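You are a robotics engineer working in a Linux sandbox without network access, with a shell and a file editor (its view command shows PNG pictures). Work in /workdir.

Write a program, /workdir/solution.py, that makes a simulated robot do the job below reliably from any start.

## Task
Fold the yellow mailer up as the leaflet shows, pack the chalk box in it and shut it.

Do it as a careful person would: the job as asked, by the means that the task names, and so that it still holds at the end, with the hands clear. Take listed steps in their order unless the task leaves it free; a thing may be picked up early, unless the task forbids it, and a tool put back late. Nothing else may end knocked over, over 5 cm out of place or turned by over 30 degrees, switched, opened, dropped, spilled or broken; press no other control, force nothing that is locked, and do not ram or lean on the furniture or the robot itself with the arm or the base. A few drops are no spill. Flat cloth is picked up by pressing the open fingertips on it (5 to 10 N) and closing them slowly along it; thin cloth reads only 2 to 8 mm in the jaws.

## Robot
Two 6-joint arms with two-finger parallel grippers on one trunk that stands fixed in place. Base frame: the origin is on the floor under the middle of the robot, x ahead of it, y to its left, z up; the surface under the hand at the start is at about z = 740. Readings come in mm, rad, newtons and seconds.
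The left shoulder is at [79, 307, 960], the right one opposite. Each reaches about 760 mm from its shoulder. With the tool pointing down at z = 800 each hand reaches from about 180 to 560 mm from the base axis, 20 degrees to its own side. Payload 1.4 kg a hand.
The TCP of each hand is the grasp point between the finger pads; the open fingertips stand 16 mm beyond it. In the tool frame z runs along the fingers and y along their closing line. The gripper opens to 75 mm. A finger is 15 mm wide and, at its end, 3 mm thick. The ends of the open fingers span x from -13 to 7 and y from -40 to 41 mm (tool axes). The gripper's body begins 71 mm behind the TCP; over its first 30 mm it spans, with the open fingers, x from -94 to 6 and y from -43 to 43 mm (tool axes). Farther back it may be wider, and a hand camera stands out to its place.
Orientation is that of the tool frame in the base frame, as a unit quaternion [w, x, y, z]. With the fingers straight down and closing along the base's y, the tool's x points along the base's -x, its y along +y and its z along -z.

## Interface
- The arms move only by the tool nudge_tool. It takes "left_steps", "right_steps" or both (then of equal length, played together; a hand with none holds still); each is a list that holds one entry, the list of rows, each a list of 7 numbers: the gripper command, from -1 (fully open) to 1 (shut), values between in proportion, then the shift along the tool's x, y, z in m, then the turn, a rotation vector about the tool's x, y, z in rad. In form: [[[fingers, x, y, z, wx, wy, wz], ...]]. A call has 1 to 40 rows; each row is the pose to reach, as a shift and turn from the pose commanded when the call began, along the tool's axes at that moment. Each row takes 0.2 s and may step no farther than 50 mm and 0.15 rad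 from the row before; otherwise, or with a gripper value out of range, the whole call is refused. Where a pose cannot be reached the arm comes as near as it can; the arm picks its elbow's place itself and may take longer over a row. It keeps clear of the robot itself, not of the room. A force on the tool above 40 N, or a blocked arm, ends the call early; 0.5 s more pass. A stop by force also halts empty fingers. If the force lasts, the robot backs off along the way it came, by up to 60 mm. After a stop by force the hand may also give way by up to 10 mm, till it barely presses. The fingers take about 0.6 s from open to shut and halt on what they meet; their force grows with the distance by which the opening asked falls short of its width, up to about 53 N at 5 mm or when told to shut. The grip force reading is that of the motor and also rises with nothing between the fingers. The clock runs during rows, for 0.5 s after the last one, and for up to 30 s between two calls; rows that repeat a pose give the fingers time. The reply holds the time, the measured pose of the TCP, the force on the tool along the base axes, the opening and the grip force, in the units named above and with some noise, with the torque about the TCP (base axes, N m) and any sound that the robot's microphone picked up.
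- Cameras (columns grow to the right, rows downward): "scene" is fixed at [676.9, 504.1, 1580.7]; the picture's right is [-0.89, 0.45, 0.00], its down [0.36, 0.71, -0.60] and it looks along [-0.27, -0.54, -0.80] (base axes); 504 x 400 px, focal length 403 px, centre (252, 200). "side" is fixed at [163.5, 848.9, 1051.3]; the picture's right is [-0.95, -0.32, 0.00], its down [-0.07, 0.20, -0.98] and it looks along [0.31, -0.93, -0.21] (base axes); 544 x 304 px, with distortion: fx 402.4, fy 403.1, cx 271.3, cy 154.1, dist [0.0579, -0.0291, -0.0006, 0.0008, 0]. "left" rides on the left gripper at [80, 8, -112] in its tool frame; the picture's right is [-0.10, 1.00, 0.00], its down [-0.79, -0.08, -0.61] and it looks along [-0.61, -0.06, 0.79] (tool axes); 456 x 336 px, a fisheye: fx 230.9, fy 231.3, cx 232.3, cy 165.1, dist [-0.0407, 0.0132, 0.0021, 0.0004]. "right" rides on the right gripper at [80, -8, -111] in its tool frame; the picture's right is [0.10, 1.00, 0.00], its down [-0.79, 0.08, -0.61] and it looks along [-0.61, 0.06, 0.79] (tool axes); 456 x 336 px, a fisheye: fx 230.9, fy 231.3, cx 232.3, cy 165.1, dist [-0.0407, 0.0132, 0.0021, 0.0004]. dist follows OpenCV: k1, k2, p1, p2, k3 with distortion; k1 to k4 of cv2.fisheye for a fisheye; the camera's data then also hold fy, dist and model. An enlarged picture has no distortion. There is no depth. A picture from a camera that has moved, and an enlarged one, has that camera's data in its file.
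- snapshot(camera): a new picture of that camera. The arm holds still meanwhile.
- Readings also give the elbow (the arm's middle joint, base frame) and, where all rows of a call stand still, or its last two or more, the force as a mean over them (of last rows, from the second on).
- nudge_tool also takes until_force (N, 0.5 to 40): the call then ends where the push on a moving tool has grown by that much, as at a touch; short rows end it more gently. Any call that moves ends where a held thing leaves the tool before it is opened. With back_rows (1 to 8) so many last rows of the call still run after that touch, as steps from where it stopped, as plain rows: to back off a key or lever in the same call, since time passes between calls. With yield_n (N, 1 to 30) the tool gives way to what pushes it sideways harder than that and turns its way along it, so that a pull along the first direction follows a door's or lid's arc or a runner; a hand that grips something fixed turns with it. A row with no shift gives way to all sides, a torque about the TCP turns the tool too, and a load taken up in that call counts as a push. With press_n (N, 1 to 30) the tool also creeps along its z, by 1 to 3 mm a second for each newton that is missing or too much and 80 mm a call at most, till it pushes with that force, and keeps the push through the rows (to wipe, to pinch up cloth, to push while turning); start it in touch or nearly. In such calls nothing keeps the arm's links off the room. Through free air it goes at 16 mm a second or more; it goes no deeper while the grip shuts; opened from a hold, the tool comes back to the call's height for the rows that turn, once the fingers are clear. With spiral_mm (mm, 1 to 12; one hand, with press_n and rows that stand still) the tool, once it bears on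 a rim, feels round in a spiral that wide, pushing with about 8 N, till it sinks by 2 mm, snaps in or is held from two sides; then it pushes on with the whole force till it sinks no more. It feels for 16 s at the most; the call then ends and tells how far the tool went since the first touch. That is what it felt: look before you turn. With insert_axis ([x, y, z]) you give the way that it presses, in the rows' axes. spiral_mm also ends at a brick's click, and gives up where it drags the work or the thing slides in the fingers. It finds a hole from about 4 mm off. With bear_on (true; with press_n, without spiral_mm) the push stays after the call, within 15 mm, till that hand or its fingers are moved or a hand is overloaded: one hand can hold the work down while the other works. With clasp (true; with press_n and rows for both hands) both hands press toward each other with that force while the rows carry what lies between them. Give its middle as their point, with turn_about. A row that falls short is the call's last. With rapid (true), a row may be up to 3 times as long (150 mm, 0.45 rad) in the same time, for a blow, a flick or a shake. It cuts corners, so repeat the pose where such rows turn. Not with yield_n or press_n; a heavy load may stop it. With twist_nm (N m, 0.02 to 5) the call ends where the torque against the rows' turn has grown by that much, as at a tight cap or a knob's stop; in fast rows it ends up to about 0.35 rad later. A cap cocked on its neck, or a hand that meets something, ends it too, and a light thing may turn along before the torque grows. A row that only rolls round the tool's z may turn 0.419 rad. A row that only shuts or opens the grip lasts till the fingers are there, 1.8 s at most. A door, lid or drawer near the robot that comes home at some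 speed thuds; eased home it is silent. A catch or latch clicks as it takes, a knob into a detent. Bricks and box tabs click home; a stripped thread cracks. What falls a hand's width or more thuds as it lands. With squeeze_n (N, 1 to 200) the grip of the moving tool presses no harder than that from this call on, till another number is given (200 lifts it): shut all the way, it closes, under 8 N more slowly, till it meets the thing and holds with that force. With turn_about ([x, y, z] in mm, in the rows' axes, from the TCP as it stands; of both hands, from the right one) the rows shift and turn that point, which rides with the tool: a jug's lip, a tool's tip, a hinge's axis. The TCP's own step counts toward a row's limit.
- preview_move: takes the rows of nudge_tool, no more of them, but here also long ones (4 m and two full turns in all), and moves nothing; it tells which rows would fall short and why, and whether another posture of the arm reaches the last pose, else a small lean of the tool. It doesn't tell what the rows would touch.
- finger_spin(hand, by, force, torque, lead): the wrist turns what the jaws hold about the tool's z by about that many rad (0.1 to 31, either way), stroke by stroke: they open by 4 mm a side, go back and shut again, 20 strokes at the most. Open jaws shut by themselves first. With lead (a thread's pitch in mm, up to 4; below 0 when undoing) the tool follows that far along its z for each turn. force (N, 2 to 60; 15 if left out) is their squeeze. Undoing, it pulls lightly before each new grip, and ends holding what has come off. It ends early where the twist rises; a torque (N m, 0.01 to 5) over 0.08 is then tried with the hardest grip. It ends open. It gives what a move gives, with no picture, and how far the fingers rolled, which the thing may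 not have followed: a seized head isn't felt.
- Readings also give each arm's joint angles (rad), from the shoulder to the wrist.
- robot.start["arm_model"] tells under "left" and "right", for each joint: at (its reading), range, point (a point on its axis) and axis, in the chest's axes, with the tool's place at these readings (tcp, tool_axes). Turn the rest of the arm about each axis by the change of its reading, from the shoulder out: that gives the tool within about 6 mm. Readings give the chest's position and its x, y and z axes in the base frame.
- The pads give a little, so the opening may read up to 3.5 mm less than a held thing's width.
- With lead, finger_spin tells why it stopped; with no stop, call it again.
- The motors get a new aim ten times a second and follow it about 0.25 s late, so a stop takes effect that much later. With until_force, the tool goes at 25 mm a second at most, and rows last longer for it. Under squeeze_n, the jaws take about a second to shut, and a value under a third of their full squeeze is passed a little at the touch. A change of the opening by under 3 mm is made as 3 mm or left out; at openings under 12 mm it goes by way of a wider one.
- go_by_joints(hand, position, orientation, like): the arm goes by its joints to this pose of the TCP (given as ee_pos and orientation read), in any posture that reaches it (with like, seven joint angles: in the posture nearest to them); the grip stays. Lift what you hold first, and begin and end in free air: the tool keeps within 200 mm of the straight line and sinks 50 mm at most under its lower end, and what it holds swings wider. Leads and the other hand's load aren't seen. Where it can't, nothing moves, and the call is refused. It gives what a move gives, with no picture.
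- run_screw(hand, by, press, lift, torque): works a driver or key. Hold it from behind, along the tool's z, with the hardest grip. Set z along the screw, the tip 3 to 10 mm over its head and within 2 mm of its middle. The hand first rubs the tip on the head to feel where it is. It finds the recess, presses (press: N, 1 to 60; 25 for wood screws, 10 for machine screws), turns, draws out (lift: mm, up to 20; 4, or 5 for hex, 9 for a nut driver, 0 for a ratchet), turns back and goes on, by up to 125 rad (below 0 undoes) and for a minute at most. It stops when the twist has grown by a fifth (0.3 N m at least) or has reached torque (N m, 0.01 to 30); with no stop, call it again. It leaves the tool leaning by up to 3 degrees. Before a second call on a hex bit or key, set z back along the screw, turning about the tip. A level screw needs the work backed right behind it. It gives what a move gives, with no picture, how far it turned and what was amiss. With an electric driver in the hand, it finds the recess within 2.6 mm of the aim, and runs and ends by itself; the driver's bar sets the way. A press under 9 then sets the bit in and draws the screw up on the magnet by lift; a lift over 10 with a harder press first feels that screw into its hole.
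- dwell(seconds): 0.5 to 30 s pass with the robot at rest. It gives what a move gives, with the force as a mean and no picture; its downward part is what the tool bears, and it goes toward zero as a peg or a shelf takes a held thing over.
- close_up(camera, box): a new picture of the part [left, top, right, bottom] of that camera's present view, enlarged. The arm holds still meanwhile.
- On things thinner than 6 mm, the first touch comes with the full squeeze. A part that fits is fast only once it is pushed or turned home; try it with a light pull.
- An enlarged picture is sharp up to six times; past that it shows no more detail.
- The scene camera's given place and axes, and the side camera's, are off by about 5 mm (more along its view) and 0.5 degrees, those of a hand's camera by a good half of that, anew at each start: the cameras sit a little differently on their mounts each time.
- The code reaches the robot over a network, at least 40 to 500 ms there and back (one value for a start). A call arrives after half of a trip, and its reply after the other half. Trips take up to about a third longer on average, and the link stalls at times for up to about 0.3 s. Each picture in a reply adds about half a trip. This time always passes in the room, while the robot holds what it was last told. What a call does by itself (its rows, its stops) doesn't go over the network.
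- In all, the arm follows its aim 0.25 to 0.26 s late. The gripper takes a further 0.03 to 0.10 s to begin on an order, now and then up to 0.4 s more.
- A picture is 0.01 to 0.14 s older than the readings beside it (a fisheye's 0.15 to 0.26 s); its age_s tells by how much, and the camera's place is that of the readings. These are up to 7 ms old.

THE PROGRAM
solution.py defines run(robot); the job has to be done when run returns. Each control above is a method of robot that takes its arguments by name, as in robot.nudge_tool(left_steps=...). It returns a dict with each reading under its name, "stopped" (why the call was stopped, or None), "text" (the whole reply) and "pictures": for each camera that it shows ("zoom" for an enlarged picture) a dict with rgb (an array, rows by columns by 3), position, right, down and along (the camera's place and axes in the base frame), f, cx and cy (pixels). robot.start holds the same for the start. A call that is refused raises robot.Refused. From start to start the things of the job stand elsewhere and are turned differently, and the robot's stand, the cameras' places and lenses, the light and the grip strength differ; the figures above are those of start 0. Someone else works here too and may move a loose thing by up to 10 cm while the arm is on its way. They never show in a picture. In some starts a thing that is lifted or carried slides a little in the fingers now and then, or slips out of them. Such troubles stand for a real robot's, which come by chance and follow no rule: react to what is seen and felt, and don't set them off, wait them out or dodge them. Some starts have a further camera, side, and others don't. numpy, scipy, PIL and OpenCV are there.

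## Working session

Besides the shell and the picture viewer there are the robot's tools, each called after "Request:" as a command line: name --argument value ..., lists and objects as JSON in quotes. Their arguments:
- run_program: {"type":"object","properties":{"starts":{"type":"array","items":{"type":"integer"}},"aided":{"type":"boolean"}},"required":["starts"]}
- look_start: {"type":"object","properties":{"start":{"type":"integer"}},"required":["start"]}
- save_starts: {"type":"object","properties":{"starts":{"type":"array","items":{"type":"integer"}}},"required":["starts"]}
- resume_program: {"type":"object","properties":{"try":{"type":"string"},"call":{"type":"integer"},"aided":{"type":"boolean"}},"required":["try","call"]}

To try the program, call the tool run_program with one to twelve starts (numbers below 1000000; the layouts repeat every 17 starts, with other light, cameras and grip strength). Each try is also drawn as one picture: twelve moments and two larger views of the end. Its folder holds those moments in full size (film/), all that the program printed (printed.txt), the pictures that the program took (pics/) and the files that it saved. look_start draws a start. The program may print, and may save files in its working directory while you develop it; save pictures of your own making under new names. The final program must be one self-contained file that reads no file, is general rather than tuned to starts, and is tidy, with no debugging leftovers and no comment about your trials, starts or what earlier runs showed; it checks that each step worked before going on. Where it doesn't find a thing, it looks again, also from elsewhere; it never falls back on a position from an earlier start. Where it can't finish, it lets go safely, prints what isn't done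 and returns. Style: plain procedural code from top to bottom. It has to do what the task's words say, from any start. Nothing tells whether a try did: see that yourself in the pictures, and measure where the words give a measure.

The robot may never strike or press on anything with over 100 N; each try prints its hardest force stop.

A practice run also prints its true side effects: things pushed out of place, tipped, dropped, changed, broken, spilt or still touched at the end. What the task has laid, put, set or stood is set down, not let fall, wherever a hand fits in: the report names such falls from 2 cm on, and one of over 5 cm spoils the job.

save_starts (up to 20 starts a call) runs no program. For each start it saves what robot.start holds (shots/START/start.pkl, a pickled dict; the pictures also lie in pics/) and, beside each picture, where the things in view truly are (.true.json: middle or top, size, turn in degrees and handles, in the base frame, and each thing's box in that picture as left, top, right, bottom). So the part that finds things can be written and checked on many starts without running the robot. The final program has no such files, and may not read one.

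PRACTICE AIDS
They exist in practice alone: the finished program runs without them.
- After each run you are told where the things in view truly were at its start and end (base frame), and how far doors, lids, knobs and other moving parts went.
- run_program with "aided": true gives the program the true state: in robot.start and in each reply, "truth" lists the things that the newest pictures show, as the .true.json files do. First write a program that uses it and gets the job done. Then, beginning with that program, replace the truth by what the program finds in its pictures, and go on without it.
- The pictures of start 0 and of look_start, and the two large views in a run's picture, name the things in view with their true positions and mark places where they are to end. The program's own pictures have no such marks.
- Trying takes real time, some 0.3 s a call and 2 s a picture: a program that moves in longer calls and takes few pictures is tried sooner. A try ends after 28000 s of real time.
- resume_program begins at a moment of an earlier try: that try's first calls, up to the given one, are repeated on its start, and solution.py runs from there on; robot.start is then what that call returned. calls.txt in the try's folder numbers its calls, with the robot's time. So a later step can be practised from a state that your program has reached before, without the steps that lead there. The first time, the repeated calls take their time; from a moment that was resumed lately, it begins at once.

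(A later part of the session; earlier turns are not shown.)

```bash
cd /workdir && cat src/st4.py src/st5.py src/arm1.py
```

```text
def side_wall(h,raised=False):
    M=S['M'];inward=M[:3,:3]@[0,-SIDE[h],0];down=np.array([0,0,-1.])
    edge=152.6+48.6*cosd(S['ang'][h+' inner wall']+S['ang'].get(h+' wall top',0))
    G=lambda v,z,out,near=0,op=0:aim(h,M,[-18,v,z],0,out,near,finger(op/2))
    P=lambda r,b:(95.6+r*cosd(b),r*sind(b))
    def say(t): snap('scene');rep(t,*HANDS)
    T=G(97.5,14.5,68,15,40);ridge=tf(M,[-18,92*SIDE[h],55])
    def press(N): r=move(**{h:loaded(h,T,(inward*.25+down)*N,ridge)},step=8);say(f'press {N}');return r.get('heard','')
    if not raised:
        start=G(edge+12,5,55)
        move(**{h:[aloft(h,start,120),G(edge+25,50,55),start]},grip={h:0},squeeze_n=200);o=settle(h,start,tol=1.5,n=1)
        move(**{h:o@G(edge-10,4,55)},step=10,hold=0)
        move(**{h:[G(*P(r,b),l) for r,b,l in ((86,10,57),(84,27,60),(80,46,64),(44,46,66))]},step=15)
        B=steps(46,85,13)
        trace(h,[G(*P(42,b),np.interp(b,[46,85],[66,70]),np.interp(b,[46,85],[0,15])) for b in B],[inward*np.interp(b,[46,85],[.5,2]) for b in B])
        move(**{h:[G(98,42,70,15,op) for op in (14,28,40)]+[G(97.5,z,68,15,40) for z in (34,22)]},grip={h:[14,28,40]},step=8,hold=0);say('over')
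        press(6);press(14)
    press(22);press(30);wait(6);say('held')
    move(**{h:[loaded(h,T,inward*3,ridge),loaded(h,G(97.5,40,66,15,40),inward*2,ridge)]},step=10,hold=0);say('up')
    L=steps(66,0,11);move(**{h:[loaded(h,G(97.5,40,l,np.interp(l,[30,66],[25,15]),40),inward*1,ridge) for l in L]},step=10,hold=0);say('roll')
    move(**{h:G(97,22,0,25,40)},step=8,hold=0);say('down')
    ops=[32,24,16,8];r=move(**{h:[G(97,22,0,25,op) for op in ops]},grip={h:ops},step=2,hold=1);say('close')
    r=move(grip={h:0},hold=2);say('pinch')
    move(grip={h:0},squeeze_n=14,hold=2);U=hand(h);move(**{h:loaded(h,U,down*24,tf(U,TIP))},step=10);say('drag')
    move(**{h:hand(h)},step=10,hold=0);move(grip={h:30},squeeze_n=200,hold=2);move(**{h:pose([-30,0,100])@hand(h)},hold=0);look();rep(h+' side')
def say(t,*hs): snap('scene');rep(t,*(hs or HANDS))
def chalk():
    t=[t for t in S['things'] if t['name']=='chalk box'][0];return flat(*t['centre'][:2],(t['yaw']+180)%180)
def pack_chalk(h='right'):
    C=chalk();M=S['M'];G=lambda F,z:tool(F,[0,0,z],0,15,180);B=M@pose([3,0,CARD],Rz(90));P=lambda z:G(B@pose([0,0,z])@about([0,26,0],Rx(-9)),7)
    B=B@pose([0,0,0]);P=lambda z:G(B@pose([0,max(0,z-50)*.3,z])@about([0,26,0],Rx(-9)),7)
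    move(**{h:[G(C,130),G(C,45)]},grip={h:75},squeeze_n=200);o=settle(h,G(C,45),n=1);move(**{h:o@G(C,7)},step=12)
    move(grip={h:0},squeeze_n=20);rep('grip',h)
    move(**{h:[G(C,90),pose(M[:3,:3]@[0,-210,0])@P(85),P(85),P(62)]},carrying=True);o=settle(h,P(62),n=1)
    move(**{h:[o@P(50),o@P(-1)]},step=12);say('set',h);move(grip={h:60},squeeze_n=200,hold=2);move(**{h:[o@P(50),P(130)]},hold=0)
def frames(**ang): return panel_frames(S['M'],{'back':S['ang']['back wall'],'lid':S['ang']['lid'],**ang})
def mirrored(h,F,T): flip=np.diag([1,SIDE[h],1,1.]);return F@flip@T@flip
def wing_grip(h,a,back=0,lean=68):
    R=np.array([[-sind(lean),cosd(lean),0],[0,0,-1],[-cosd(lean),-sind(lean),0]]).T
    return mirrored(h,frames(**{h+' wing':a})[h+' wing'],pose([170,110,.8],R)@pose([0,0,-16-back]))
def crease_wings(goal=116):
    move(**{h:[aloft(h,wing_grip(h,0,90),200),wing_grip(h,0,60),wing_grip(h,0)] for h in HANDS},grip={h:40 for h in HANDS},squeeze_n=200)
    move(grip={h:0 for h in HANDS},hold=2);say('pinch');now={h:0 for h in HANDS}
    for goals,pause in (((goal,20),4),((50,20),0),((50,goal),4),((62,62),0)):
        T=steps(0,1,8/max(abs(g-now[h]) for h,g in zip(HANDS,goals)))
        move(**{h:[wing_grip(h,now[h]+t*(g-now[h])) for t in T] for h,g in zip(HANDS,goals)},step=10,turn=.149,hold=0);now=dict(zip(HANDS,goals))
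        if pause: say('rolled');wait(pause)
    move(grip={h:30 for h in HANDS},hold=2);move(**{h:wing_grip(h,62,70) for h in HANDS},hold=0);look();rep('wings')
def over_wing(h,w,n,op,lean=76):
    R=np.array([[-sind(lean),cosd(lean),0],[0,0,-1],[-cosd(lean),-sind(lean),0]]).T
    return mirrored(h,frames()['lid'],pose([162,87.4+w,n-op/2],R)@pose([0,0,-16]))
def flatten_wings():
    both=lambda f:{h:f(h) for h in HANDS};M=S['M']
    L=lambda h,w,n,op,N:loaded(h,over_wing(h,w,n,op),M[:3,:3]@[0,-SIDE[h]*N,0],tf(over_wing(h,w,n,op),TIP))
    move(**both(lambda h:[aloft(h,over_wing(h,90,28,44),160),over_wing(h,70,28,44)]),grip=both(lambda h:44),hold=0)
    move(**both(lambda h:over_wing(h,24,27,44)),step=15);say('near')
    move(**both(lambda h:[L(h,29*cosd(a)+2,29*sind(a),44,N) for a,N in ((75,.5),(90,2),(105,3),(120,3.5),(130,4))]),step=8);say('pushed')
    ops=[32,22,13];move(**both(lambda h:[L(h,w,op-5,op,N) for w,op,N in zip((-26,-29,-30),ops,(3,2,0))]),grip=both(lambda h:ops),step=4);say('closing')
    move(grip=both(lambda h:0),hold=2);say('flat')
    move(**both(lambda h:[over_wing(h,-28,24,34),over_wing(h,-10,36,46),over_wing(h,60,36,46)]),grip=both(lambda h:[34,46]),step=10,hold=0);look();rep('wings')
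def flap_grip(h,a,back=0):
    R=np.array([[0,1,0],[0,0,-1],[-1,0,0]]).T@Ry(np.interp(a,[20,80],[-25,-25]))
    return mirrored(h,frames(flap=a,lid=S['ang']['lid']-np.interp(a,[30,80],[0,8]))['flap'],pose([238,0,.8],R)@pose([0,0,-16-back]))
def over_flap(h,s,n,op):
    R=np.array([[0,1,0],[0,0,-1],[-1,0,0]]).T@Ry(-42)
    return mirrored(h,frames()['lid'],pose([217.6+s,0,n-op/2],R)@pose([0,0,-16]))
def crease_flap(h,goal=98):
    a0=S['ang']['tuck flap'];park(OTHER[h])
    move(**{h:[aloft(h,flap_grip(h,a0,50),260),flap_grip(h,a0,45),flap_grip(h,a0)]},grip={h:40},squeeze_n=200);move(grip={h:0},hold=2);say('pinch',h)
    L=lambda a:loaded(h,flap_grip(h,a),[0,0,-min(9,(a-a0)/4)],tf(frames()['flap'],[217.6,0,0]))
    move(**{h:[L(a) for a in steps(a0,goal,8)]},step=10,turn=.149);say('tilted',h);wait(3)
    move(**{h:[L(a) for a in steps(goal,65,8)]+[flap_grip(h,55)]},step=10,turn=.149,hold=0);move(grip={h:30},hold=2)
    move(**{h:[flap_grip(h,55,50),over_flap(h,65,30,44)]},grip={h:[30,44]},hold=0);look();rep('flap')
def flatten_flap(h):
    park(OTHER[h]);move(**{h:[aloft(h,over_flap(h,65,30,44),230),over_flap(h,65,30,44)]},grip={h:44},hold=0)
    move(**{h:over_flap(h,28,28,44)},step=15);down=np.array([0,0,-1.])
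    L=lambda T,N:loaded(h,T,down*N,tf(T,TIP))
    move(**{h:[L(over_flap(h,33*cosd(a)+2,33*sind(a),44),N) for a,N in ((60,1),(75,2),(90,3),(105,4),(120,4.5),(132,5))]},step=8);say('pushed',h)
    ops=[30,20,12];move(**{h:[L(over_flap(h,s,op-5,op),N) for s,op,N in zip((-26,-29,-30),ops,(4,2,0))]},grip={h:ops},step=4);say('closing',h)
    move(grip={h:0},hold=2);say('flat',h);wait(12)
    move(**{h:[over_flap(h,-28,26,34),over_flap(h,-15,54,66),over_flap(h,45,54,66)]},grip={h:[34,66]},step=10,hold=0);look();rep('flap')
def lower_lid(h='right',goal=70):
    park(OTHER[h]);l0=S['ang']['lid'];M=S['M']
    G=lambda l,up=0:aim(h,M,tf(inv(M)@frames(lid=l)['lid'],[217.6,0,-1])+[0,0,up],0,0,64,np.array([5.5,0,-6]))
    move(**{h:[aloft(h,G(l0,70),230),G(l0,60),G(l0,8)]},grip={h:0})
    move(**{h:[loaded(h,G(l),[0,0,-2],tf(G(l),TIP)) for l in steps(l0,goal,5)]},step=8);say('lowered',h);wait(6)
    move(**{h:[G(l) for l in steps(goal,30,8)]+[G(30,40)]},step=12,hold=0);move(**{h:aloft(h,pose([0,-80,0])@hand(h),190)},hold=0);look();rep('lid')
def trace2(stages,fix=None,limit=12,tag=None):
    fix=fix or {h:np.zeros(6) for h in stages[0]}
    for goals in stages:
        L={h:loaded(h,T,F,tf(T,TIP)) for h,(T,F) in goals.items()}
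        move(**{h:pose(fix[h][:3])@about(tf(L[h],TIP),rotv(fix[h][3:]))@L[h] for h in L},step=9,turn=.12,hold=0)
        for h,(T,F) in goals.items():
            H=hand(h);e=np.r_[tf(T,TIP)-tf(H,TIP),logR(T[:3,:3]@H[:3,:3].T)];x=fix[h];x+=.7*e
            x[:3]*=min(1,limit/np.linalg.norm(x[:3]));x[3:]*=min(1,limit/200/np.linalg.norm(x[3:]))
            if tag: log('   ',h,'e',e[:3]@S['M'][:3,:3],'fix',x[:3]@S['M'][:3,:3])
        if tag: say(tag)
    return fix
def tuck_flap(h='right'):
    M=S['M'];o=OTHER[h];f0=S['ang']['tuck flap'];l0=S['ang']['lid'];back=M[:3,0]
    G=lambda l,f,off=0:aim(h,M,tf(inv(M)@frames(lid=l,flap=f)['flap'],[243.6,8*SIDE[h],-off]),-90,16,max(0,l-59),finger(-26))
    side=pose(M[:3,:3]@[0,130*SIDE[o],0]);fence=lambda u,z=44:aim(o,M,[u,0,z],0,65,-4,np.array([5.5,0,16]))
    def both(l,f):
        F=frames(lid=l,flap=f)['flap'][:3,2]*.04*(f-f0)
        return {h:(G(l,f),F+[0,0,-1]),o:(fence(57),-back*(F@back))}
    move(**{o:[aloft(o,side@fence(60,60),130),side@fence(70,50),fence(70),fence(60)],h:[aloft(h,G(l0,f0,8),190),G(l0,f0,8)]},grip={o:0,h:52});say('ready')
    fix=trace2([both(*x) for x in ((l0+5,f0+1),(55,f0+7),(58,75),(58,88),(58,100),(58,110),(60,112),(66,110),(70,107),(75,103))],tag='tuck')
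    A=lambda l,off=0,s=160:aim(h,M,tf(inv(M)@frames(lid=l)['lid'],[s,8*SIDE[h],-off]),-90,16,14,finger(36))
    move(**{h:loaded(h,A(77),[0,0,-3],tf(A(77),finger(36*SIDE[h]))),o:fence(58)},grip={h:72},step=6);say('free')
    for l,N in ((84,4),(92,6),(93,12)): move(**{h:loaded(h,A(l),[0,0,-N],tf(A(l),finger(36*SIDE[h])))},step=6);say(f'down {l}')
    wait(10)
    move(**{h:[A(93),A(93,90)],o:[fence(70),side@fence(70,50)]},step=10);say('off');wait(20);say('shut')
def shut_lid(h):
    park(OTHER[h]);l0=S['ang']['lid'];M=S['M']
    G=lambda l,up=0:aim(h,M,tf(inv(M)@frames(lid=l)['lid'],[200,0,-1])+[0,0,up],0,0,15,np.array([5.5,0,16]))
    move(**{h:[G(l0,60),G(l0,8)]},grip={h:70})
    L=lambda l,N:loaded(h,G(l),[0,0,-N],tf(G(l),TIP))
    move(**{h:[L(l,4) for l in steps(l0,93,5)]},step=6);say('lid 93',h)
    move(**{h:L(93,12)},step=8);say('press',h);wait(10);move(**{h:[G(93),G(93,80)]},step=10);say('off',h);wait(20);say('shut',h)
def grav(model,q):
    T,ax,pt=fk(model,q,True)
    coms=[(pt[1]+pt[2])/2,(pt[2]+pt[3])/2,(pt[3]+pt[4])/2,(pt[4]+pt[5])/2,tf(T,[-40,0,-85])];m=[1.47,.98,.47,.4,.65]
    tau=np.zeros(6)
    for k,(c,mm) in enumerate(zip(coms,m)):
        d=c-pt[:k+2];tau[:k+2]+=-9.81*mm/1000*(ax[:k+2,0]*d[:,1]-ax[:k+2,1]*d[:,0])
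    return tau
S={}
def arm_error(h,q,x=None):
    x=S['cal'][h] if x is None else x;model=S['model'][h]
    q2=np.array(q,float);q2[JI]+=np.radians(x[:6]+x[12:18]*grav(model,q))
    B=about([60,300 if h=='left' else -300,920],rotv(np.radians(x[21:24])))@pose(x[18:21])
    return B@fk(model,q2)@inv(fk(model,q))
def hand(h):
    r=S['r'];q=np.array(r[h+'_joint angles']);F,J=jac(S['model'][h],q)
    torque=J[:3].T@r[h+'_ft_force']/1000+J[3:].T@r[h+'_torque'];bent=q.copy()
    bent[JI]+=FLEX*(torque-np.clip(torque,-FRICTION,FRICTION))
    return arm_error(h,q)@fk(S['model'][h],bent)@inv(F)@read_pose(r,h)
FRICTION=np.array([.5,.7,.7,.35,.12,.1])
def to_read(h,T):
    Tr=T
    for _ in range(2):
        q,e=ik(S['model'][h],Tr);Tr=inv(arm_error(h,q))@T
    return Tr,e
def mix(A,B,t):
    return pose(A[:3,3]+t*(B[:3,3]-A[:3,3]),A[:3,:3]@rotv(t*logR(A[:3,:3].T@B[:3,:3])))
def gap(A,B): return np.linalg.norm(A[:3,3]-B[:3,3]),np.linalg.norm(logR(A[:3,:3].T@B[:3,:3]))
def log(*a): print(*a,file=S['log'],flush=True)
def keep(r):
    for k in r:
        if not k.startswith(('left','right','chest','clock','text','stopped','truth','pictures','taken')): log('KEY',k,r[k])
    if 'truth' in r: S['true'].update(angles(r['truth']));S['things']=r['truth']
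    if 'clock' in r: S['hist'][r['clock']]=pickle.dumps({k:S[k] for k in ('cmd','grip','M','ang','true','r0')});pickle.dump(S['hist'],open('hist.pkl','wb'))
def move(step=30,turn=.13,hold=1,grip=None,**kw):
    W={};G={};grip=grip or {}
    for h in HANDS:
        if h not in kw and h not in grip: continue
        P=kw.pop(h,None);g=grip.get(h,S['grip'][h]);worst=1;W[h]=[S['cmd'][h]]
        if P is None: W[h].append(S['cmd'][h])
        else:
            for T in ([P] if isinstance(P,np.ndarray) else P):
                Tr,e=to_read(h,T);W[h].append(Tr);worst=min(worst,e)
        if worst<0: log('UNREACH',h,round(worst,2));need(worst>-.2,'reach')
        G[h]=[S['grip'][h],*g] if np.ndim(g) else [g]*len(W[h])
    m=max(len(w) for w in W.values());rows={h:[] for h in W}
    for h in W: G[h]+=[G[h][-1]]*(m-len(G[h]));W[h]+=[W[h][-1]]*(m-len(W[h]))
    for i in range(1,m):
        n=int(max(max(gap(W[h][i-1],W[h][i])[0]/step,gap(W[h][i-1],W[h][i])[1]/turn) for h in W))+1
        for h in W: rows[h]+=[(mix(W[h][i-1],W[h][i],k/n),G[h][i-1]+(G[h][i]-G[h][i-1])*k/n) for k in range(1,n+1)]
    for h in W: rows[h]+=[rows[h][-1]]*hold
    return play(rows,**kw)
def between(A,B,step=30,turn=.13):
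    n=int(max(gap(A,B)[0]/step,gap(A,B)[1]/turn))+1
    return [mix(A,B,k/n) for k in range(1,n+1)]
def play(rows,carrying=False,**kw):
    heard=''
    while any(rows.values()):
        args={}
        for h in rows:
            I=inv(S['cmd'][h]);args[h+'_steps']=[[[float(v) for v in (np.clip(1-g/37.5,-1,1),*((I@T)[:3,3]/1000),*logR((I@T)[:3,:3]))] for T,g in rows[h][:40]]]
        r=S['r']=S['robot'].nudge_tool(**args,**kw);heard+=str(r.get('heard',''));done=min(40,len(rows[h]))
        if r['stopped']:
            log('STOP',r['stopped'][:100]);row=re.search(r'row (\d+)',r['stopped']);done=int(row[1]) if row else done
        for h in rows: S['cmd'][h],S['grip'][h]=rows[h][done-1]
        rows={h:rows[h][done:] for h in rows};wanted=dict(S['cmd'])
        for h in HANDS:
            if r['stopped'] or any(k.startswith(h+' hand') for k in r): S['cmd'][h]=read_pose(r,h)
            if any(k.startswith(h+' hand') for k in r): log('NOTE',h,[r[k][-80:] for k in r if k.startswith(h+' hand')])
        S['r0']={k:v for k,v in r.items() if k not in('pictures','text')};keep(r)
        if r['stopped']:
            need('40 N' not in r['stopped'],'force')
            if carrying or 'left the' not in r['stopped']: break
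            n=max(len(between(S['cmd'][h],wanted[h])) for h in HANDS);left=max(len(v) for v in rows.values())
            rows={h:[(mix(S['cmd'][h],wanted[h],k/n),S['grip'][h]) for k in range(1,n+1)]+rows.get(h,[(wanted[h],S['grip'][h])]*left) for h in HANDS}
    r['heard']=heard;return r
def need(ok,what):
    if not ok: log('FAILED',what);raise StopIteration
def wait(s):
    r=S['r']=S['robot'].dwell(seconds=float(s))
    if r['stopped']: log('STOP',r['stopped']);S['cmd']={h:read_pose(r,h) for h in HANDS}
    S['r0']={k:v for k,v in r.items() if k not in('pictures','text')};keep(r)
TIP=np.array([0,0,16.])
def tool(M,p,yaw=0,tilt=0,toward=0,point=TIP):
    a=np.radians(toward);R=rot([-np.sin(a),np.cos(a),0],tilt)@Rz(yaw)@DOWN
    return M@pose(np.asarray(p,float)-R@point,R)
def finger(y): return np.array([0,y,16.])
def angles(things):
    return {t['name'][14:]:t['now'] for t in things if 'now' in t and t['name'].startswith('yellow')}
def rep(tag,*hs,M=None,only=None):
    r=S['r'];M=S['M'] if M is None else M;o=[f"{r['clock']} {tag}"]
    for h in hs:
        H=inv(M)@hand(h);o.append(f"{h[0].upper()}{tf(H,TIP)} p{np.degrees(np.arctan2(-H[0,2],-H[2,2])):.0f} F{wrench(h,M)[0].round().astype(int)} my{wrench(h,M)[1][1]:.1f} op{r[h+'_opening']:.1f} g{r[h+'_grip_force']:.0f}")
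    t={k:v for k,v in S['true'].items() if abs(v-S['shown'].get(k,0))>1};S['shown'].update(t)
    o.append(' '.join(f"{''.join(w[0] for w in k.split()) if k!='tuck flap' else 'flap'}={v:.0f}" for k,v in sorted(t.items())))
    if any(t['name']=='yellow mailer' for t in S['things']):
        m=[t for t in S['things'] if t['name']=='yellow mailer'][0];D=inv(S['M'])@truth_mailer(S['things']);a=np.degrees(np.arctan2(D[1,0],D[0,0]))
        if np.hypot(*D[:2,3])>2 or abs(a)>1 or m['tilt']>1: o.append(f"M{D[:2,3]} {a:.0f} t{m['tilt']}")
    log(' | '.join(o))
def zoom(p,rad,cam='scene'):
    c=S['st']['pictures'][cam];X=tf(inv(cam_pose(c))@S['M'],np.array(p,float));uv,_=project(c,X);r=rad*c['f']/X[2];h,w=c['rgb'].shape[:2];a=w/h
    keep(S['robot'].close_up(camera=cam,box=[int(max(0,uv[0]-r*a)),int(max(0,uv[1]-r)),int(min(w,uv[0]+r*a)),int(min(h,uv[1]+r))]))
def snap(cam): keep(S['robot'].snapshot(camera=cam))
def look():
    snap('scene')
    if any(t['name']=='yellow mailer' for t in S['things']): S['M']=truth_mailer(S['things'])
    S['ang']=dict(S['true']);return S['M']
def begin(robot,cal):
    r=st=robot.start
    if st['clock']>0: st=pickle.load(open('/workdir/shots/0/start.pkl','rb'))
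    S.update(robot=robot,st=st,r=r,model=st['arm_model'],cal=cal,log=open('log.txt','w'),hist={},true={},shown={},things=r.get('truth',[]),r0=None)
    if r['clock']>0:
        import glob
        for f in sorted(glob.glob('/workdir/runs/*/hist.pkl'))[::-1]:
            H=pickle.load(open(f,'rb'));k=sorted((t for t in H if abs(t-r['clock'])<.25),key=lambda t:abs(t-r['clock']))
            if k: S.update(pickle.loads(H[k[0]]));S['r']=S['r0'];S['shown']=dict(S['true']);log('resumed',f);break
        else: raise RuntimeError('no history')
    else: S.update(cmd={h:read_pose(r,h) for h in HANDS},grip={h:75. for h in HANDS},M=truth_mailer(r['truth']),ang={})
def settle(h,T,pt=TIP,w=(1,1,1),tol=.8,n=2):
    off=np.zeros(3)
    for _ in range(n):
        e=(tf(T,pt)-tf(hand(h),pt))*w
        if np.linalg.norm(e)<tol: break
        off+=e;move(**{h:pose(off)@T})
    return pose(off)
def cosd(a): return np.cos(np.radians(a))
def sind(a): return np.sin(np.radians(a))
def steps(a,b,d): return np.linspace(a,b,max(1,int(np.ceil(abs(b-a)/d)))+1)[1:]
HOME={'left':pose([300,330,980],DOWN),'right':pose([300,-330,980],DOWN)}
def rise(h,z=130,**kw):
    T=hand(h);move(**{h:pose([0,0,max(0,TABLE+z-tf(T,TIP)[2])])@T},hold=0,**kw)
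def park(h): move(**{h:HOME[h]},step=45,hold=0)
CAL0={h:np.array(v) for h,v in {'left': [0.4553, -0.5772, -0.0988, -0.9299, 2.0517, 0.9173, 1.6521, 1.0008, -3.8629, -0.0924, 0.0155, -0.0708, -0.0, 0.0527, 0.0465, 0.5047, 0.6136, 0.2594, -3.7614, -3.6121, -1.0643, 0.1837, -0.558, -0.0126], 'right': [0.2749, -0.2823, -0.156, 1.6544, 0.2893, -1.7881, -1.3439, -0.2029, -0.7591, 0.0277, 0.0646, 0.0813, -0.0, 0.0439, 0.1165, 0.4939, 1.1606, 0.1124, 8.6986, 3.3726, -6.7242, -0.1862, -1.0245, 0.0077]}.items()}
STIFF=np.array([80,80,80,10,10,10.])
FLEX=np.radians([0,.05,.09,.5,.8,0])
def loaded(h,T,force,at,moment=(0,0,0)):
    """The pose to command so that the hand, standing at T, bears on its surroundings with this force (at a point) and moment."""
    model=S['model'][h];q,_=ik(model,to_read(h,T)[0]);F,J=jac(model,q);force=np.asarray(force,float)
    torque=J[:3].T@force/1000+J[3:].T@(np.cross(at-T[:3,3],force)/1000+moment)
    q[JI]+=torque*(1/STIFF+FLEX)
    return fk(model,q)@inv(F)@T
def wrench(h,M):
    r=S['r'];f=np.array(r[h+'_ft_force']);t=np.array(r[h+'_torque'])
    return f@M[:3,:3],t@M[:3,:3]
SIDE={'left':1,'right':-1}
OTHER={'left':'right','right':'left'}
def aim(h,M,p,yaw=0,out=0,near=0,point=TIP):
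    """Tool pose for one side of the mailer, written for the left side and mirrored for the right."""
    R=Rx(-out)@Ry(-near)@Rz(yaw)@DOWN;flip=np.diag([1,SIDE[h],1,1.])
    return M@flip@pose(np.asarray(p,float)-R@point,R)@flip
def shoulder(h): return np.array([79,307*SIDE[h],960.])
def aloft(h,T,z):
    """A pose over T's fingertips at this height, upright or leaning toward the shoulder as far as the wrist needs."""
    p=tf(T,TIP);p[2]=TABLE+z;axis=np.cross(T[:3,2],[0,0,-1])
    upright=rotv(axis/max(np.linalg.norm(axis),1e-9)*np.arccos(np.clip(-T[2,2],-1,1)))@T[:3,:3]
    for lean in range(0,60,8):
        R=rot(np.cross([0,0,1],shoulder(h)-p),lean)@upright;A=pose(p-R@TIP,R)
        if ik(S['model'][h],A)[1]>.15: break
    return A
def travel(h,T,z,**kw):
    A,B=aloft(h,hand(h),z),aloft(h,T,z)
    move(**{h:[A,aloft(h,mix(A,B,.5),z),B,T]},step=45,turn=.145,**kw)
def trace(h,path,forces=None,grips=None,fix=None,limit=22,tag=None,E=None):
    """Follow the poses one by one, making up after each for how far the soft arm fell short."""
    fix=np.zeros(6) if fix is None else fix.copy()
    for k,T in enumerate(path):
        tip=tf(T,TIP);L=T if forces is None else loaded(h,T,forces[k],tip)
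        move(**{h:pose(fix[:3])@about(tf(L,TIP),rotv(fix[3:]))@L},grip=None if grips is None else {h:[grips[k]]},step=9,turn=.12,hold=0)
        H=hand(h);e=np.r_[tip-tf(H,TIP),logR(T[:3,:3]@H[:3,:3].T)];fix+=.7*e
        fix[:3]*=min(1,limit/np.linalg.norm(fix[:3]));fix[3:]*=min(1,limit/200/np.linalg.norm(fix[3:]))
        if tag: snap('scene');R=(S['M'] if E is None else E)[:3,:3];rep(f'{tag} e{e[:3]@R} fix{(fix[:3]@R).round()}',h,M=E)
    return fix
def resync(h):
    r=S['r'];T=S['cmd'][h];q=Rot.from_matrix(T[:3,:3]).as_quat()[[3,0,1,2]]
    r=S['r']=S['robot'].go_by_joints(hand=h,position=T[:3,3].tolist(),orientation=q.tolist(),like=list(r[h+'_joint angles']))
    log('sync',h,r['clock'],read_pose(r,h)[:3,3]-T[:3,3],r['text'][:0]);S['r0']={k:v for k,v in r.items() if k not in('pictures','text')};keep(r)
```

```bash
cd /workdir && cat src/e1.py src/e2.py src/e3.py; echo ------; cat dry.py; echo -----; cat src/coll.py; cat lg.sh lg2.sh; ls runs | tail -20
```

```text
def run(robot):
    st=robot.start;M=truth_mailer(st['truth']);data=[]
    cmd={h:read_pose(st,h) for h in HANDS};q={h:st[h+'_joint angles'] for h in HANDS}
    def go(h,T,g):
        D=inv(cmd[h])@T;d=D[:3,3];w=logR(D[:3,:3])
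        n=int(max(np.linalg.norm(d)/30,np.linalg.norm(w)/0.12,1))+1
        rows=[[g,*(d*k/n/1000),*(w*k/n)] for k in list(range(1,n+1))+[n]*2]
        r=robot.nudge_tool(**{h+'_steps':[[list(map(float,x)) for x in rows]]})
        cmd[h]=T;q[h]=r[h+'_joint angles']
        if any('reach' in k for k in r): print('short',h);cmd[h]=read_pose(r,h)
        return r
    rng=np.random.default_rng(1)
    home={h:pose([300,330*s,980],DOWN) for h,s in (('left',1),('right',-1))}
    for h in HANDS: go(h,home[h],1)
    for h,s in (('left',1),('right',-1)):
        k=0
        while k<14:
            p=tf(M,[rng.uniform(-40,160),rng.uniform(-60,140)*s,rng.uniform(60,220)])
            R=Rz(rng.uniform(-100,30)*s)@Rx(rng.uniform(-30,30))@Ry(rng.uniform(-35,15))@DOWN
            T=pose(p,R);qq,e=ik(st['arm_model'][h],T,q[h])
            if e>1 or abs(qq[6])>1.9 or abs(qq[4])>1.45 or tf(T,[90,0,-120])[0]<200: continue
            k+=1;r=go(h,T,1 if k%2 else -1);s2=robot.snapshot(camera=h)
            data.append(dict(h=h,cmd=T,r=r,s=s2))
        go(h,home[h],1)
    pickle.dump(dict(M=M,st=st,data=data),open('cal.pkl','wb'))
def run(robot):
    begin(robot,CAL0);M=truth_mailer(robot.start['truth'])
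    R=lambda p:tool(M,p,yaw=0,tilt=30,toward=-90)
    move(right=R([-40,-75,60]),grip=dict(right=0))
    move(right=R([-40,-75,5]));move(right=R([-40,-75,-28]),step=10);report('hold',M,())
    pt=np.array([0,37.5,16])
    L=lambda p:tool(M,p,yaw=0,tilt=6,toward=90,point=pt)
    def rep(t):
        report(t+' f%s'%tf(inv(M)@hand('left'),pt),M,())
    arc=lambda a,r:L([-76,93.3+r*np.cos(np.radians(a)),.8+r*np.sin(np.radians(a))])
    move(left=L([-76,146,100]),grip=dict(left=75));snap('left')
    for pre in (12,18):
        M=truth_mailer(S['r']['truth'])
        move(left=L([-76,146,8]),step=20);o=pose(settle('left',L([-76,146,8]),pt,(1,1,0)))
        move(left=o@L([-76,146,-3]),step=5);rep('landed')
        move(left=o@L([-76,144-pre,-1]),step=3);rep('push');hzoom('left',pt)
        for z in (4,8,16): move(left=o@L([-76,144-pre-z/8,z]),step=1);rep('lift')
        if angles(S['r']['truth']).get('left front ear',0)>3: break
    else: return
    a0=24
    for a1 in (50,75,100,125,150):
        move(left=[arc(a,40) for a in np.arange(a0+8,a1+1,8)]+[arc(a1,40)],step=8);rep('arc %d'%a1)
        a0=max(a1-70,10)
        move(left=[arc(a,40) for a in np.arange(a1-12,a0-1,-12)],step=12);rep('back')
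        S['r']=S['robot'].dwell(seconds=3.);rep('3s')
    S['r']=S['robot'].dwell(seconds=10.);rep('10s')
    snap('left')
def run(robot):
    begin(robot,CAL0);look()
    try: job()
    except StopIteration: pass
def job():
    tuck_flap()
------
exec(open('lib.py').read())
import sys
st=pickle.load(open('shots/0/start.pkl','rb'));model=st['arm_model']
GP={}
def cloud(h,T,op):
    k=(h,int(op/8))
    if k not in GP: P=gripper_pts(h,op,5);GP[k]=P[::3]
    q,sp=ik(model[h],T);_,ax,pt=fk(model[h],q,True);W=tf(T,[-44,0,-166.4]);o=unit(pt[4]-W)
    return np.vstack([tf(T,GP[k]),_cyl(W+o*20,W+o*80,31,14),_cyl(pt[3]-ax[3]*35,pt[3]+ax[3]*35,32,14),_cyl(pt[3],W+o*50,25,14)]),sp
def body(A):
    a=A[np.abs(A[:,1])<250];return np.hypot(np.maximum(a[:,0]-140,0),np.maximum(np.maximum(820-a[:,2],a[:,2]-860),0)).min()-15 if len(a) else 99
WORST={}
class Mock:
    def __init__(s): s.T={h:HOME[h].copy() for h in HANDS};s.op={h:75. for h in HANDS};s.t=0;s.n=0;s.cards=False;s.skip=();s.A={};s.quiet=False
    def read(s):
        r=dict(clock=round(s.t,1),stopped=None)
        for h in HANDS:
            q=Rot.from_matrix(s.T[h][:3,:3]).as_quat()
            r.update({h+'_ee_pos':s.T[h][:3,3],h+'_orientation':q[[3,0,1,2]],h+'_joint angles':ik(model[h],s.T[h])[0],h+'_ft_force':np.zeros(3),h+'_torque':np.zeros(3),h+'_opening':max(1.5,s.op[h]),h+'_grip_force':0})
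        return r
    def nudge_tool(s,**kw):
        T0={h:s.T[h].copy() for h in HANDS};R={h:kw[h+'_steps'][0] for h in HANDS if h+'_steps' in kw};n=len(list(R.values())[0]);w={}
        def low(k,v): w[k]=min(w.get(k,1e9),v)
        for i in range(n):
            for h in R: x=R[h][i];s.T[h]=T0[h]@pose(np.array(x[1:4])*1000,rotv(x[4:]));s.op[h]=(1-x[0])*37.5
            if i%2 and i<n-1: continue
            for h in R:
                if s.cards: sp,d=room(model,h,s.T[h],s.op[h],S['M'],{SHORT(k):v for k,v in S['ang'].items()},s.skip,4)
                else: s.A[h],sp=cloud(h,s.T[h],s.op[h]);d=dict(body=body(s.A[h]),far=(600-s.A[h][:,0]+(s.A[h][:,2]-TABLE)*.3).min())
                low(h[0]+'spare',sp*100)
                for k,v in d.items(): low(h[0]+':'+k,v)
            if not s.cards and len(s.A)==2: low('arms',cKDTree(s.A['left']).query(s.A['right'],distance_upper_bound=80)[0].min())
        s.t+=n*.2+.7;s.n+=1
        bad={k:round(v) for k,v in w.items() if v<(50 if k=='arms' else 8 if 'spare' in k else -99 if 'table' in k else 10 if 'body' in k else 3)}
        f=sys._getframe(2)
        while f.f_code.co_name in('trace','bear','settle','move','play'): f=f.f_back
        for k,v in w.items(): WORST[k]=min(WORST.get(k,(1e9,'')),(v,f'{f.f_code.co_name}:{f.f_lineno}'))
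        if bad and not s.quiet: print(f'{f.f_code.co_name}:{f.f_lineno}',bad)
        return s.read()
    def dwell(s,seconds): s.t+=seconds;return s.read()
def SHORT(k): return 'flap' if k=='tuck flap' else k.replace('lid wing','wing').replace('wall top','top').replace(' wall','')
def keep(r): pass
def trace(h,path,forces=None,grips=None,fix=None,**k):
    for k,T in enumerate(path): move(**{h:T if forces is None else loaded(h,T,forces[k],tf(T,TIP))},grip=None if grips is None else {h:[grips[k]]},step=40,hold=0)
    S['robot'].T[h]=T;S['cmd'][h]=T;S['r']=S['robot'].read();return np.zeros(6)
def bear(h,T,force,at=None,off=None,_b=bear):
    _b(h,T,force,at);S['true_'+h]=T
def hand(h,_h=hand):
    T=_h(h);return S.pop('true_'+h) if tf(T,TIP)[2]<TABLE-10 and 'true_'+h in S else T
def rep(*a,**k): pass
def look(): return S['M']
def snap(c): pass
def log(*a): pass
def worst():
    o=' '.join(f'{k}={v:.0f}@{w}' for k,(v,w) in WORST.items() if v<(55 if k=='arms' else 15 if 'spare' in k else 25));WORST.clear();return o
def need(ok,what):
    pass
def dry(M,ang):
    m=Mock();S.update(robot=m,st=st,r=m.read(),model=model,cal={h:np.zeros(24) for h in HANDS},cmd={h:HOME[h] for h in HANDS},grip={h:75. for h in HANDS},M=M,ang=ang);return m
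-----
from scipy.spatial import cKDTree
def _box(x,y,z,s=5.):
    g=[np.linspace(a,b,max(2,int((b-a)/s)+1)) for a,b in (x,y,z)];P=np.stack(np.meshgrid(*g),-1).reshape(-1,3)
    return P[np.any([np.isclose(P[:,i],v) for i,r in enumerate((x,y,z)) for v in r],0)]
def _cyl(a,b,r,s=6.):
    a=np.array(a,float);b=np.array(b,float);d=unit(b-a);e=unit(np.cross(d,[.3,.5,.8]));f=np.cross(d,e);t=np.linspace(0,6.28,int(6.28*r/s)+2)
    ring=np.outer(np.cos(t),e)+np.outer(np.sin(t),f)
    return np.vstack([p+r*ring for p in np.linspace(a,b,int(np.linalg.norm(b-a)/s)+2)]+[p+k*r*ring for p in (a,b) for k in (.3,.65)])
def finger_pts(op,s=2.):
    out=[]
    for z in np.arange(16,-59,-s):
        x0=np.interp(-z,[-16,0,20,33,42,50],[-6,-20,-38,-55,-72,-97]);th=np.interp(-z,[-16,0,12,20,40,50],[2.5,4.5,6.5,10,18,22])
        for x in np.linspace(x0,5.5,int((5.5-x0)/(s*1.5))+2):
            for sg in (1,-1): out+=[(x,sg*op/2,z),(x,sg*(op/2+th),z)]
    return np.array(out)
def gripper_pts(h,op,s=2.):
    y=8 if h=='left' else -8;w=max(43,op/2+24)
    return np.vstack([finger_pts(op,s),_box((-100,6),(-w,w),(-72,-58)),_box((-92,-2),(-42,42),(-84,-72)),_cyl((-44,0,-84),(-44,0,-195),29),_box((-95,-72),(-15,15),(-108,-84)),_box((-16,75),(y-6,y+6),(-127,-118)),_cyl((87,y-13,-120),(87,y+13,-120),15)])
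def arm_pts(model,h,T,op,s=2.):
    q,sp=ik(model,T);_,ax,pt=fk(model,q,True);W=tf(T,[-44,0,-166.4]);o=unit(pt[4]-W)
    return np.vstack([tf(T,gripper_pts(h,op,s)),_cyl(W+o*20,W+o*80,31),_cyl(pt[3]-ax[3]*35,pt[3]+ax[3]*35,32),_cyl(pt[3],W+o*50,25),_cyl(pt[2],pt[3],34,9)]),q,sp
def clearance(model,TL,opL,TR,opR):
    A,ql,sl=arm_pts(model['left'],'left',TL,opL,4);B,qr,sr=arm_pts(model['right'],'right',TR,opR,4)
    d,i=cKDTree(A).query(B);k=d.argmin()
    return d[k],tf(inv(TL),A[i[k]]),tf(inv(TR),B[k]),sl,sr,min(A[:,2].min(),B[:,2].min())-TABLE
def panel_cloud(n,s=2.):
    p=PANELS[n]
    if 'cloud' not in p:
        o=p['outline'];g=np.stack(np.meshgrid(np.arange(o[:,0].min(),o[:,0].max()+.1,s),np.arange(o[:,1].min(),o[:,1].max()+.1,s)),-1).reshape(-1,2)
        g=g[[cv2.pointPolygonTest(o.astype('f4'),(float(a),float(b)),False)>=0 for a,b in g]];p['cloud']=cKDTree(lift(np.vstack([g,outline_samples(o,2)[0]]),.8))
    return p['cloud']
def room(model,h,T,op,M,ang,skip=(),s=2.5):
    A,q,sp=arm_pts(model[h],h,T,op,s);F=panel_frames(M,ang);near=np.vstack([A[:1],A[np.linalg.norm(A-M[:3,3],axis=1)<300]])
    d={n:panel_cloud(n).query(tf(inv(F[n]),near),distance_upper_bound=25)[0].min()-.8 for n in PANELS if n not in skip}
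    a=A[np.abs(A[:,1])<250];d['body']=np.hypot(np.maximum(a[:,0]-140,0),np.maximum(np.maximum(820-a[:,2],a[:,2]-860),0)).min()-15 if len(a) else 99
    d['table']=A[:,2].min()-TABLE
    return sp,d
def show(model,h,T,op,M,ang,skip=(),lim=12,other=None):
    sp,d=room(model,h,T,op,M,ang,skip);o=f"sp{sp:.2f} "+' '.join(f"{n.replace(' ','_')}:{v:.0f}" for n,v in d.items() if v<lim)
    if other is not None: o+=' arms:%.0f'%(clearance(model,T,op,other,0) if h=='left' else clearance(model,other,0,T,op))[0]
    return o
cd /workdir; n=$(ls runs|tail -1|cut -c1-3); for d in runs/${n}_*; do echo $d; cut -c1-190 $d/log.txt | tail -n ${1:-200}; done; date
sh /workdir/lg.sh $1 | grep -v -E "^[0-9.]+ (down|touch|seat|press|shut|around|free|roll) \|" | sed -E 's/ my-?[0-9.]+//g; s/ op0.0 g[0-9]+//g; s/\.[0-9]?([] ])/\1/g; s/  +/ /g; s/\[ /[/g; s/ \| *$//'
045_start0
046_start0
047_start0
048_start0
049_start0
050_start0
051_start0
052_start0
053_start0
054_start0
055_start0
056_start0
057_start0
058_start0
059_start1
059_start10
059_start14
059_start16
059_start3
059_start5
```

View /workdir/runs/059_start1/film.png

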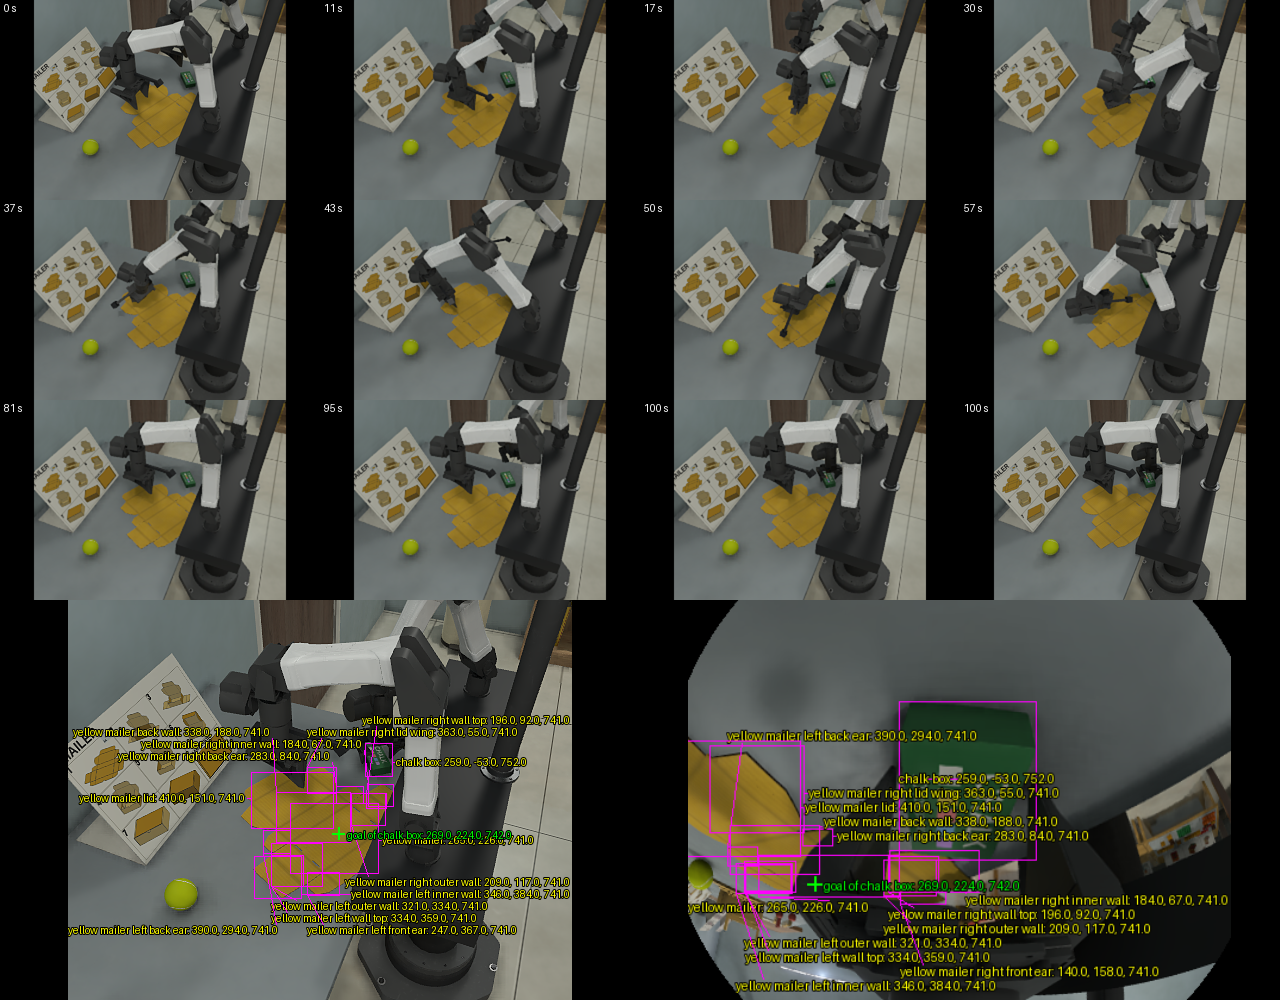

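```bash
cd /workdir && cut -c1-220 runs/059_start1/log.txt; tail -8 runs/059_start1/calls.txt | cut -c1-260; ls runs/059_start1/pics | tail -5
```

```text
== find call 0 t 0 real 0
0 blank score 2.00
0 found M[281 209] -20 err[22.2 -7.3] 7.1 
== cal call 2 t 0 real 20
57 survey 15 misfits [2 1 2 2 2 2 2 3 3 5 3 2 1 3 2]
57 cal M[257 235] -25 err[-11.3 5.1] 2.0 
left [-1.25, -0.12, 0.04, 1.85, 3.02, -5.71, 0.31, 2.15, 5.83, 0.03, -0.13, 0.07, -0.0, 0.06, 0.09, 0.67, 0.59, 0.02, 1.19, -3.75, -1.89, -0.47, -0.66, 0.09]
right [1.94, -1.08, 0.1, -3.75, 0.2, 0.65, 0.02, -6.15, -0.02, -0.2, 0.16, 0.14, 0.0, 0.07, 0.07, 0.44, 0.35, 0.05, -1.21, 3.75, 1.29, -0.64, -0.19, 0.1]
81 scene True [-39.5 -12.5 -2.3]
== chalk call 27 t 81 real 162
84 chalk right [270.4 -44.6 114.5 -6.2] worst 11.9
90 chalk right [261.6 -45.3 128.5 -2.5] worst 1.5
97 chalk right [262.3 -42.7 128.2 -1.5] worst 1.7
97 over chalk [0.6 2.5] | R[123 -252 63] F[-1 -1 0] op74.9
STOP stopped in row 5 (right hand): the force on the tool passed its limit at 40 N (the readings are from after the
Traceback (most recent call last):
  File "solution.py", line 1059, in run
    checkpoint('chalk'); set_chalk_aside()
                         ~~~~~~~~~~~~~~~^^
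  File "solution.py", line 943, in set_chalk_aside
    chalk, grip = pick_up_chalk(h, CHALK_REST, (15, 30, 45, 0))
                  ~~~~~~~~~~~~~^^^^^^^^^^^^^^^^^^^^^^^^^^^^^^^^
  File "solution.py", line 928, in pick_up_chalk
    move({h: settle(h, shifted(chalk, z=45) @ grip, tries=1) @ chalk @ grip}, step=12)
    ~~~~^^^^^^^^^^^^^^^^^^^^^^^^^^^^^^^^^^^^^^^^^^^^^^^^^^^^^^^^^^^^^^^^^^^^^^^^^^^^^^
  File "solution.py", line 327, in move
    play({h: rows[h] + rows[h][-1:] * hold for h in rows}, **options)
    ~~~~^^^^^^^^^^^^^^^^^^^^^^^^^^^^^^^^^^^^^^^^^^^^^^^^^^^^^^^^^^^^^
  File "solution.py", line 346, in play
    need('left the' in stopped and not carrying, 'the arm was stopped: ' + stopped)
    ~~~~^^^^^^^^^^^^^^^^^^^^^^^^^^^^^^^^^^^^^^^^^^^^^^^^^^^^^^^^^^^^^^^^^^^^^^^^^^^
  File "solution.py", line 31, in need
    raise Setback(trouble)
<run_path>.Setback: the arm was stopped: stopped in row 5 (right hand): the force on the tool passed its limit at 40 N (the readings are from after the stop); the commanded pose is now the measured one

31 87.0 s snapshot
32 90.2 s nudge_tool
33 90.4 s snapshot
34 94.9 s nudge_tool
35 96.7 s nudge_tool
36 96.9 s snapshot
37 98.5 s nudge_tool
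38 100.2 s nudge_tool
041_right.png
043_right.json
043_right.png
047_right.json
047_right.png
```

```bash
cd /workdir && cut -c1-220 runs/059_start5/log.txt; cut -c1-250 runs/059_start16/log.txt
```

```text
== find call 0 t 0 real 0
0 blank score 1.79
0 found M[454 186] 30 err[-6.2 -6.4] 0.3 
== cal call 2 t 0 real 13
54 survey 15 misfits [4 2 5 1 3 3 3 4 3 2 2 3 2 3 1]
54 cal M[443 197] 30 err[-10.1 8.6] 0.2 
left [0.4, 0.41, -0.17, 2.62, 2.14, 1.97, -3.08, -0.71, 1.6, -0.03, -0.08, -0.0, 0.0, 0.04, 0.1, 0.5, 0.48, 0.01, -0.15, 0.07, -3.11, -0.11, -1.17, -0.02]
right [0.19, 0.37, 0.4, 1.96, -0.35, 2.3, -2.52, -1.88, 0.76, -0.09, -0.05, 0.16, 0.0, -0.0, 0.07, 0.22, 0.19, 0.02, 0.07, -0.06, -1.2, -0.39, -0.69, 0.01]
79 scene True [-15.8 15.2 -17.1]
== chalk call 27 t 79 real 152
82 chalk right [490.5 -199.5 68.3 -15.2] worst 17.1
84 chalk right [502.4 -183. 64.1 -1.8] worst 2.2
88 chalk right [502.4 -185.1 63.8 -2.2] worst 1.9
88 over chalk [0. -2.1] | R[-138 -358 66] F[0 1 0] op74.5
   chalk now [456.0, -149.0, 752.0] 62.0 0
   chalk now [435.0, -136.0, 752.0] 62.0 0
Traceback (most recent call last):
  File "solution.py", line 1059, in run
    checkpoint('chalk'); set_chalk_aside()
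                         ~~~~~~~~~~~~~~~^^
  File "solution.py", line 943, in set_chalk_aside
    chalk, grip = pick_up_chalk(h, CHALK_REST, (15, 30, 45, 0))
                  ~~~~~~~~~~~~~^^^^^^^^^^^^^^^^^^^^^^^^^^^^^^^^
  File "solution.py", line 930, in pick_up_chalk
    need(abs(opening(h) - CHALK[1]) < 7, 'the chalk box is not in the fingers')
    ~~~~^^^^^^^^^^^^^^^^^^^^^^^^^^^^^^^^^^^^^^^^^^^^^^^^^^^^^^^^^^^^^^^^^^^^^^^
  File "solution.py", line 31, in need
    raise Setback(trouble)
<run_path>.Setback: the chalk box is not in the fingers

== find call 0 t 0 real 0
0 blank score 1.79
0 found M[333 122] -21 err[-8.3 -0.1] 0.1 
== cal call 2 t 0 real 20
KEY left hand out of reach, approached as far as the arm can  4: the arm would meet the robot's body; short by 2.0 mm and 0.14 rad)
Traceback (most recent call last):
  File "solution.py", line 1055, in run
    checkpoint('cal'); calibrate(); note('cal ' + compare())
                       ~~~~~~~~~^^
  File "solution.py", line 809, in calibrate
    survey, misfits = survey_blank()
                      ~~~~~~~~~~~~^^
  File "solution.py", line 792, in survey_blank
    travel(goals, dict.fromkeys(goals, 0), hold=2)
    ~~~~~~^^^^^^^^^^^^^^^^^^^^^^^^^^^^^^^^^^^^^^^^
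  File "solution.py", line 378, in travel
    regain_aim(h)
    ~~~~~~~~~~^^^
  File "solution.py", line 371, in regain_aim
    take_reading(S.robot.go_by_joints(hand=h, position=S.aim[h][:3, 3].tolist(), orientation=[w, x, y, z],
                 ~~~~~~~~~~~~~~~~~~~~^^^^^^^^^^^^^^^^^^^^^^^^^^^^^^^^^^^^^^^^^^^^^^^^^^^^^^^^^^^^^^^^^^^^^
  File "solution.py", line 1000, in call
    r = getattr(s.r, name)(**kw); D.calls += 1; D.clock = r.get('clock', getattr(D, 'clock', 0)); absorb(r)
Refused: it found no way there; nothing moved
```

```bash
cd /workdir && cat mont.py; python3 - <<'E'
from PIL import Image
a=Image.open('runs/059_start1/pics/047_right.png');b=Image.open('runs/059_start1/pics/043_right.png')
import glob
print(sorted(glob.glob('runs/059_start1/film/*')))
m=Image.new('RGB',(a.width*2,a.height));m.paste(b,(0,0));m.paste(a,(a.width,0));m=m.resize((m.width*3//2,m.height*3//2));m.save('m.png')
E
```

```text
import sys
from PIL import Image, ImageDraw
def mont(files,out,cols=3,scale=1.0,label=True):
    ims=[Image.open(f).convert('RGB') for f in files]
    if scale!=1: ims=[i.resize((int(i.width*scale),int(i.height*scale)),Image.LANCZOS) for i in ims]
    w=max(i.width for i in ims);h=max(i.height for i in ims)
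    rows=(len(ims)+cols-1)//cols
    W=Image.new('RGB',(w*min(cols,len(ims)),h*rows))
    for k,i in enumerate(ims):
        if label: ImageDraw.Draw(i).text((3,3),files[k].split('/')[-1],fill=(255,0,255))
        W.paste(i,((k%cols)*w,(k//cols)*h))
    W.save(out)
if __name__=='__main__':
    mont(sys.argv[4:],sys.argv[1],int(sys.argv[2]),float(sys.argv[3]))
['runs/059_start1/film/00_0s.png', 'runs/059_start1/film/01_11s.png', 'runs/059_start1/film/02_17s.png', 'runs/059_start1/film/03_30s.png', 'runs/059_start1/film/04_37s.png', 'runs/059_start1/film/05_43s.png', 'runs/059_start1/film/06_50s.png', 'runs/059_start1/film/07_57s.png', 'runs/059_start1/film/08_81s.png', 'runs/059_start1/film/09_95s.png', 'runs/059_start1/film/10_100s.png', 'runs/059_start1/film/11_100s.png']
```

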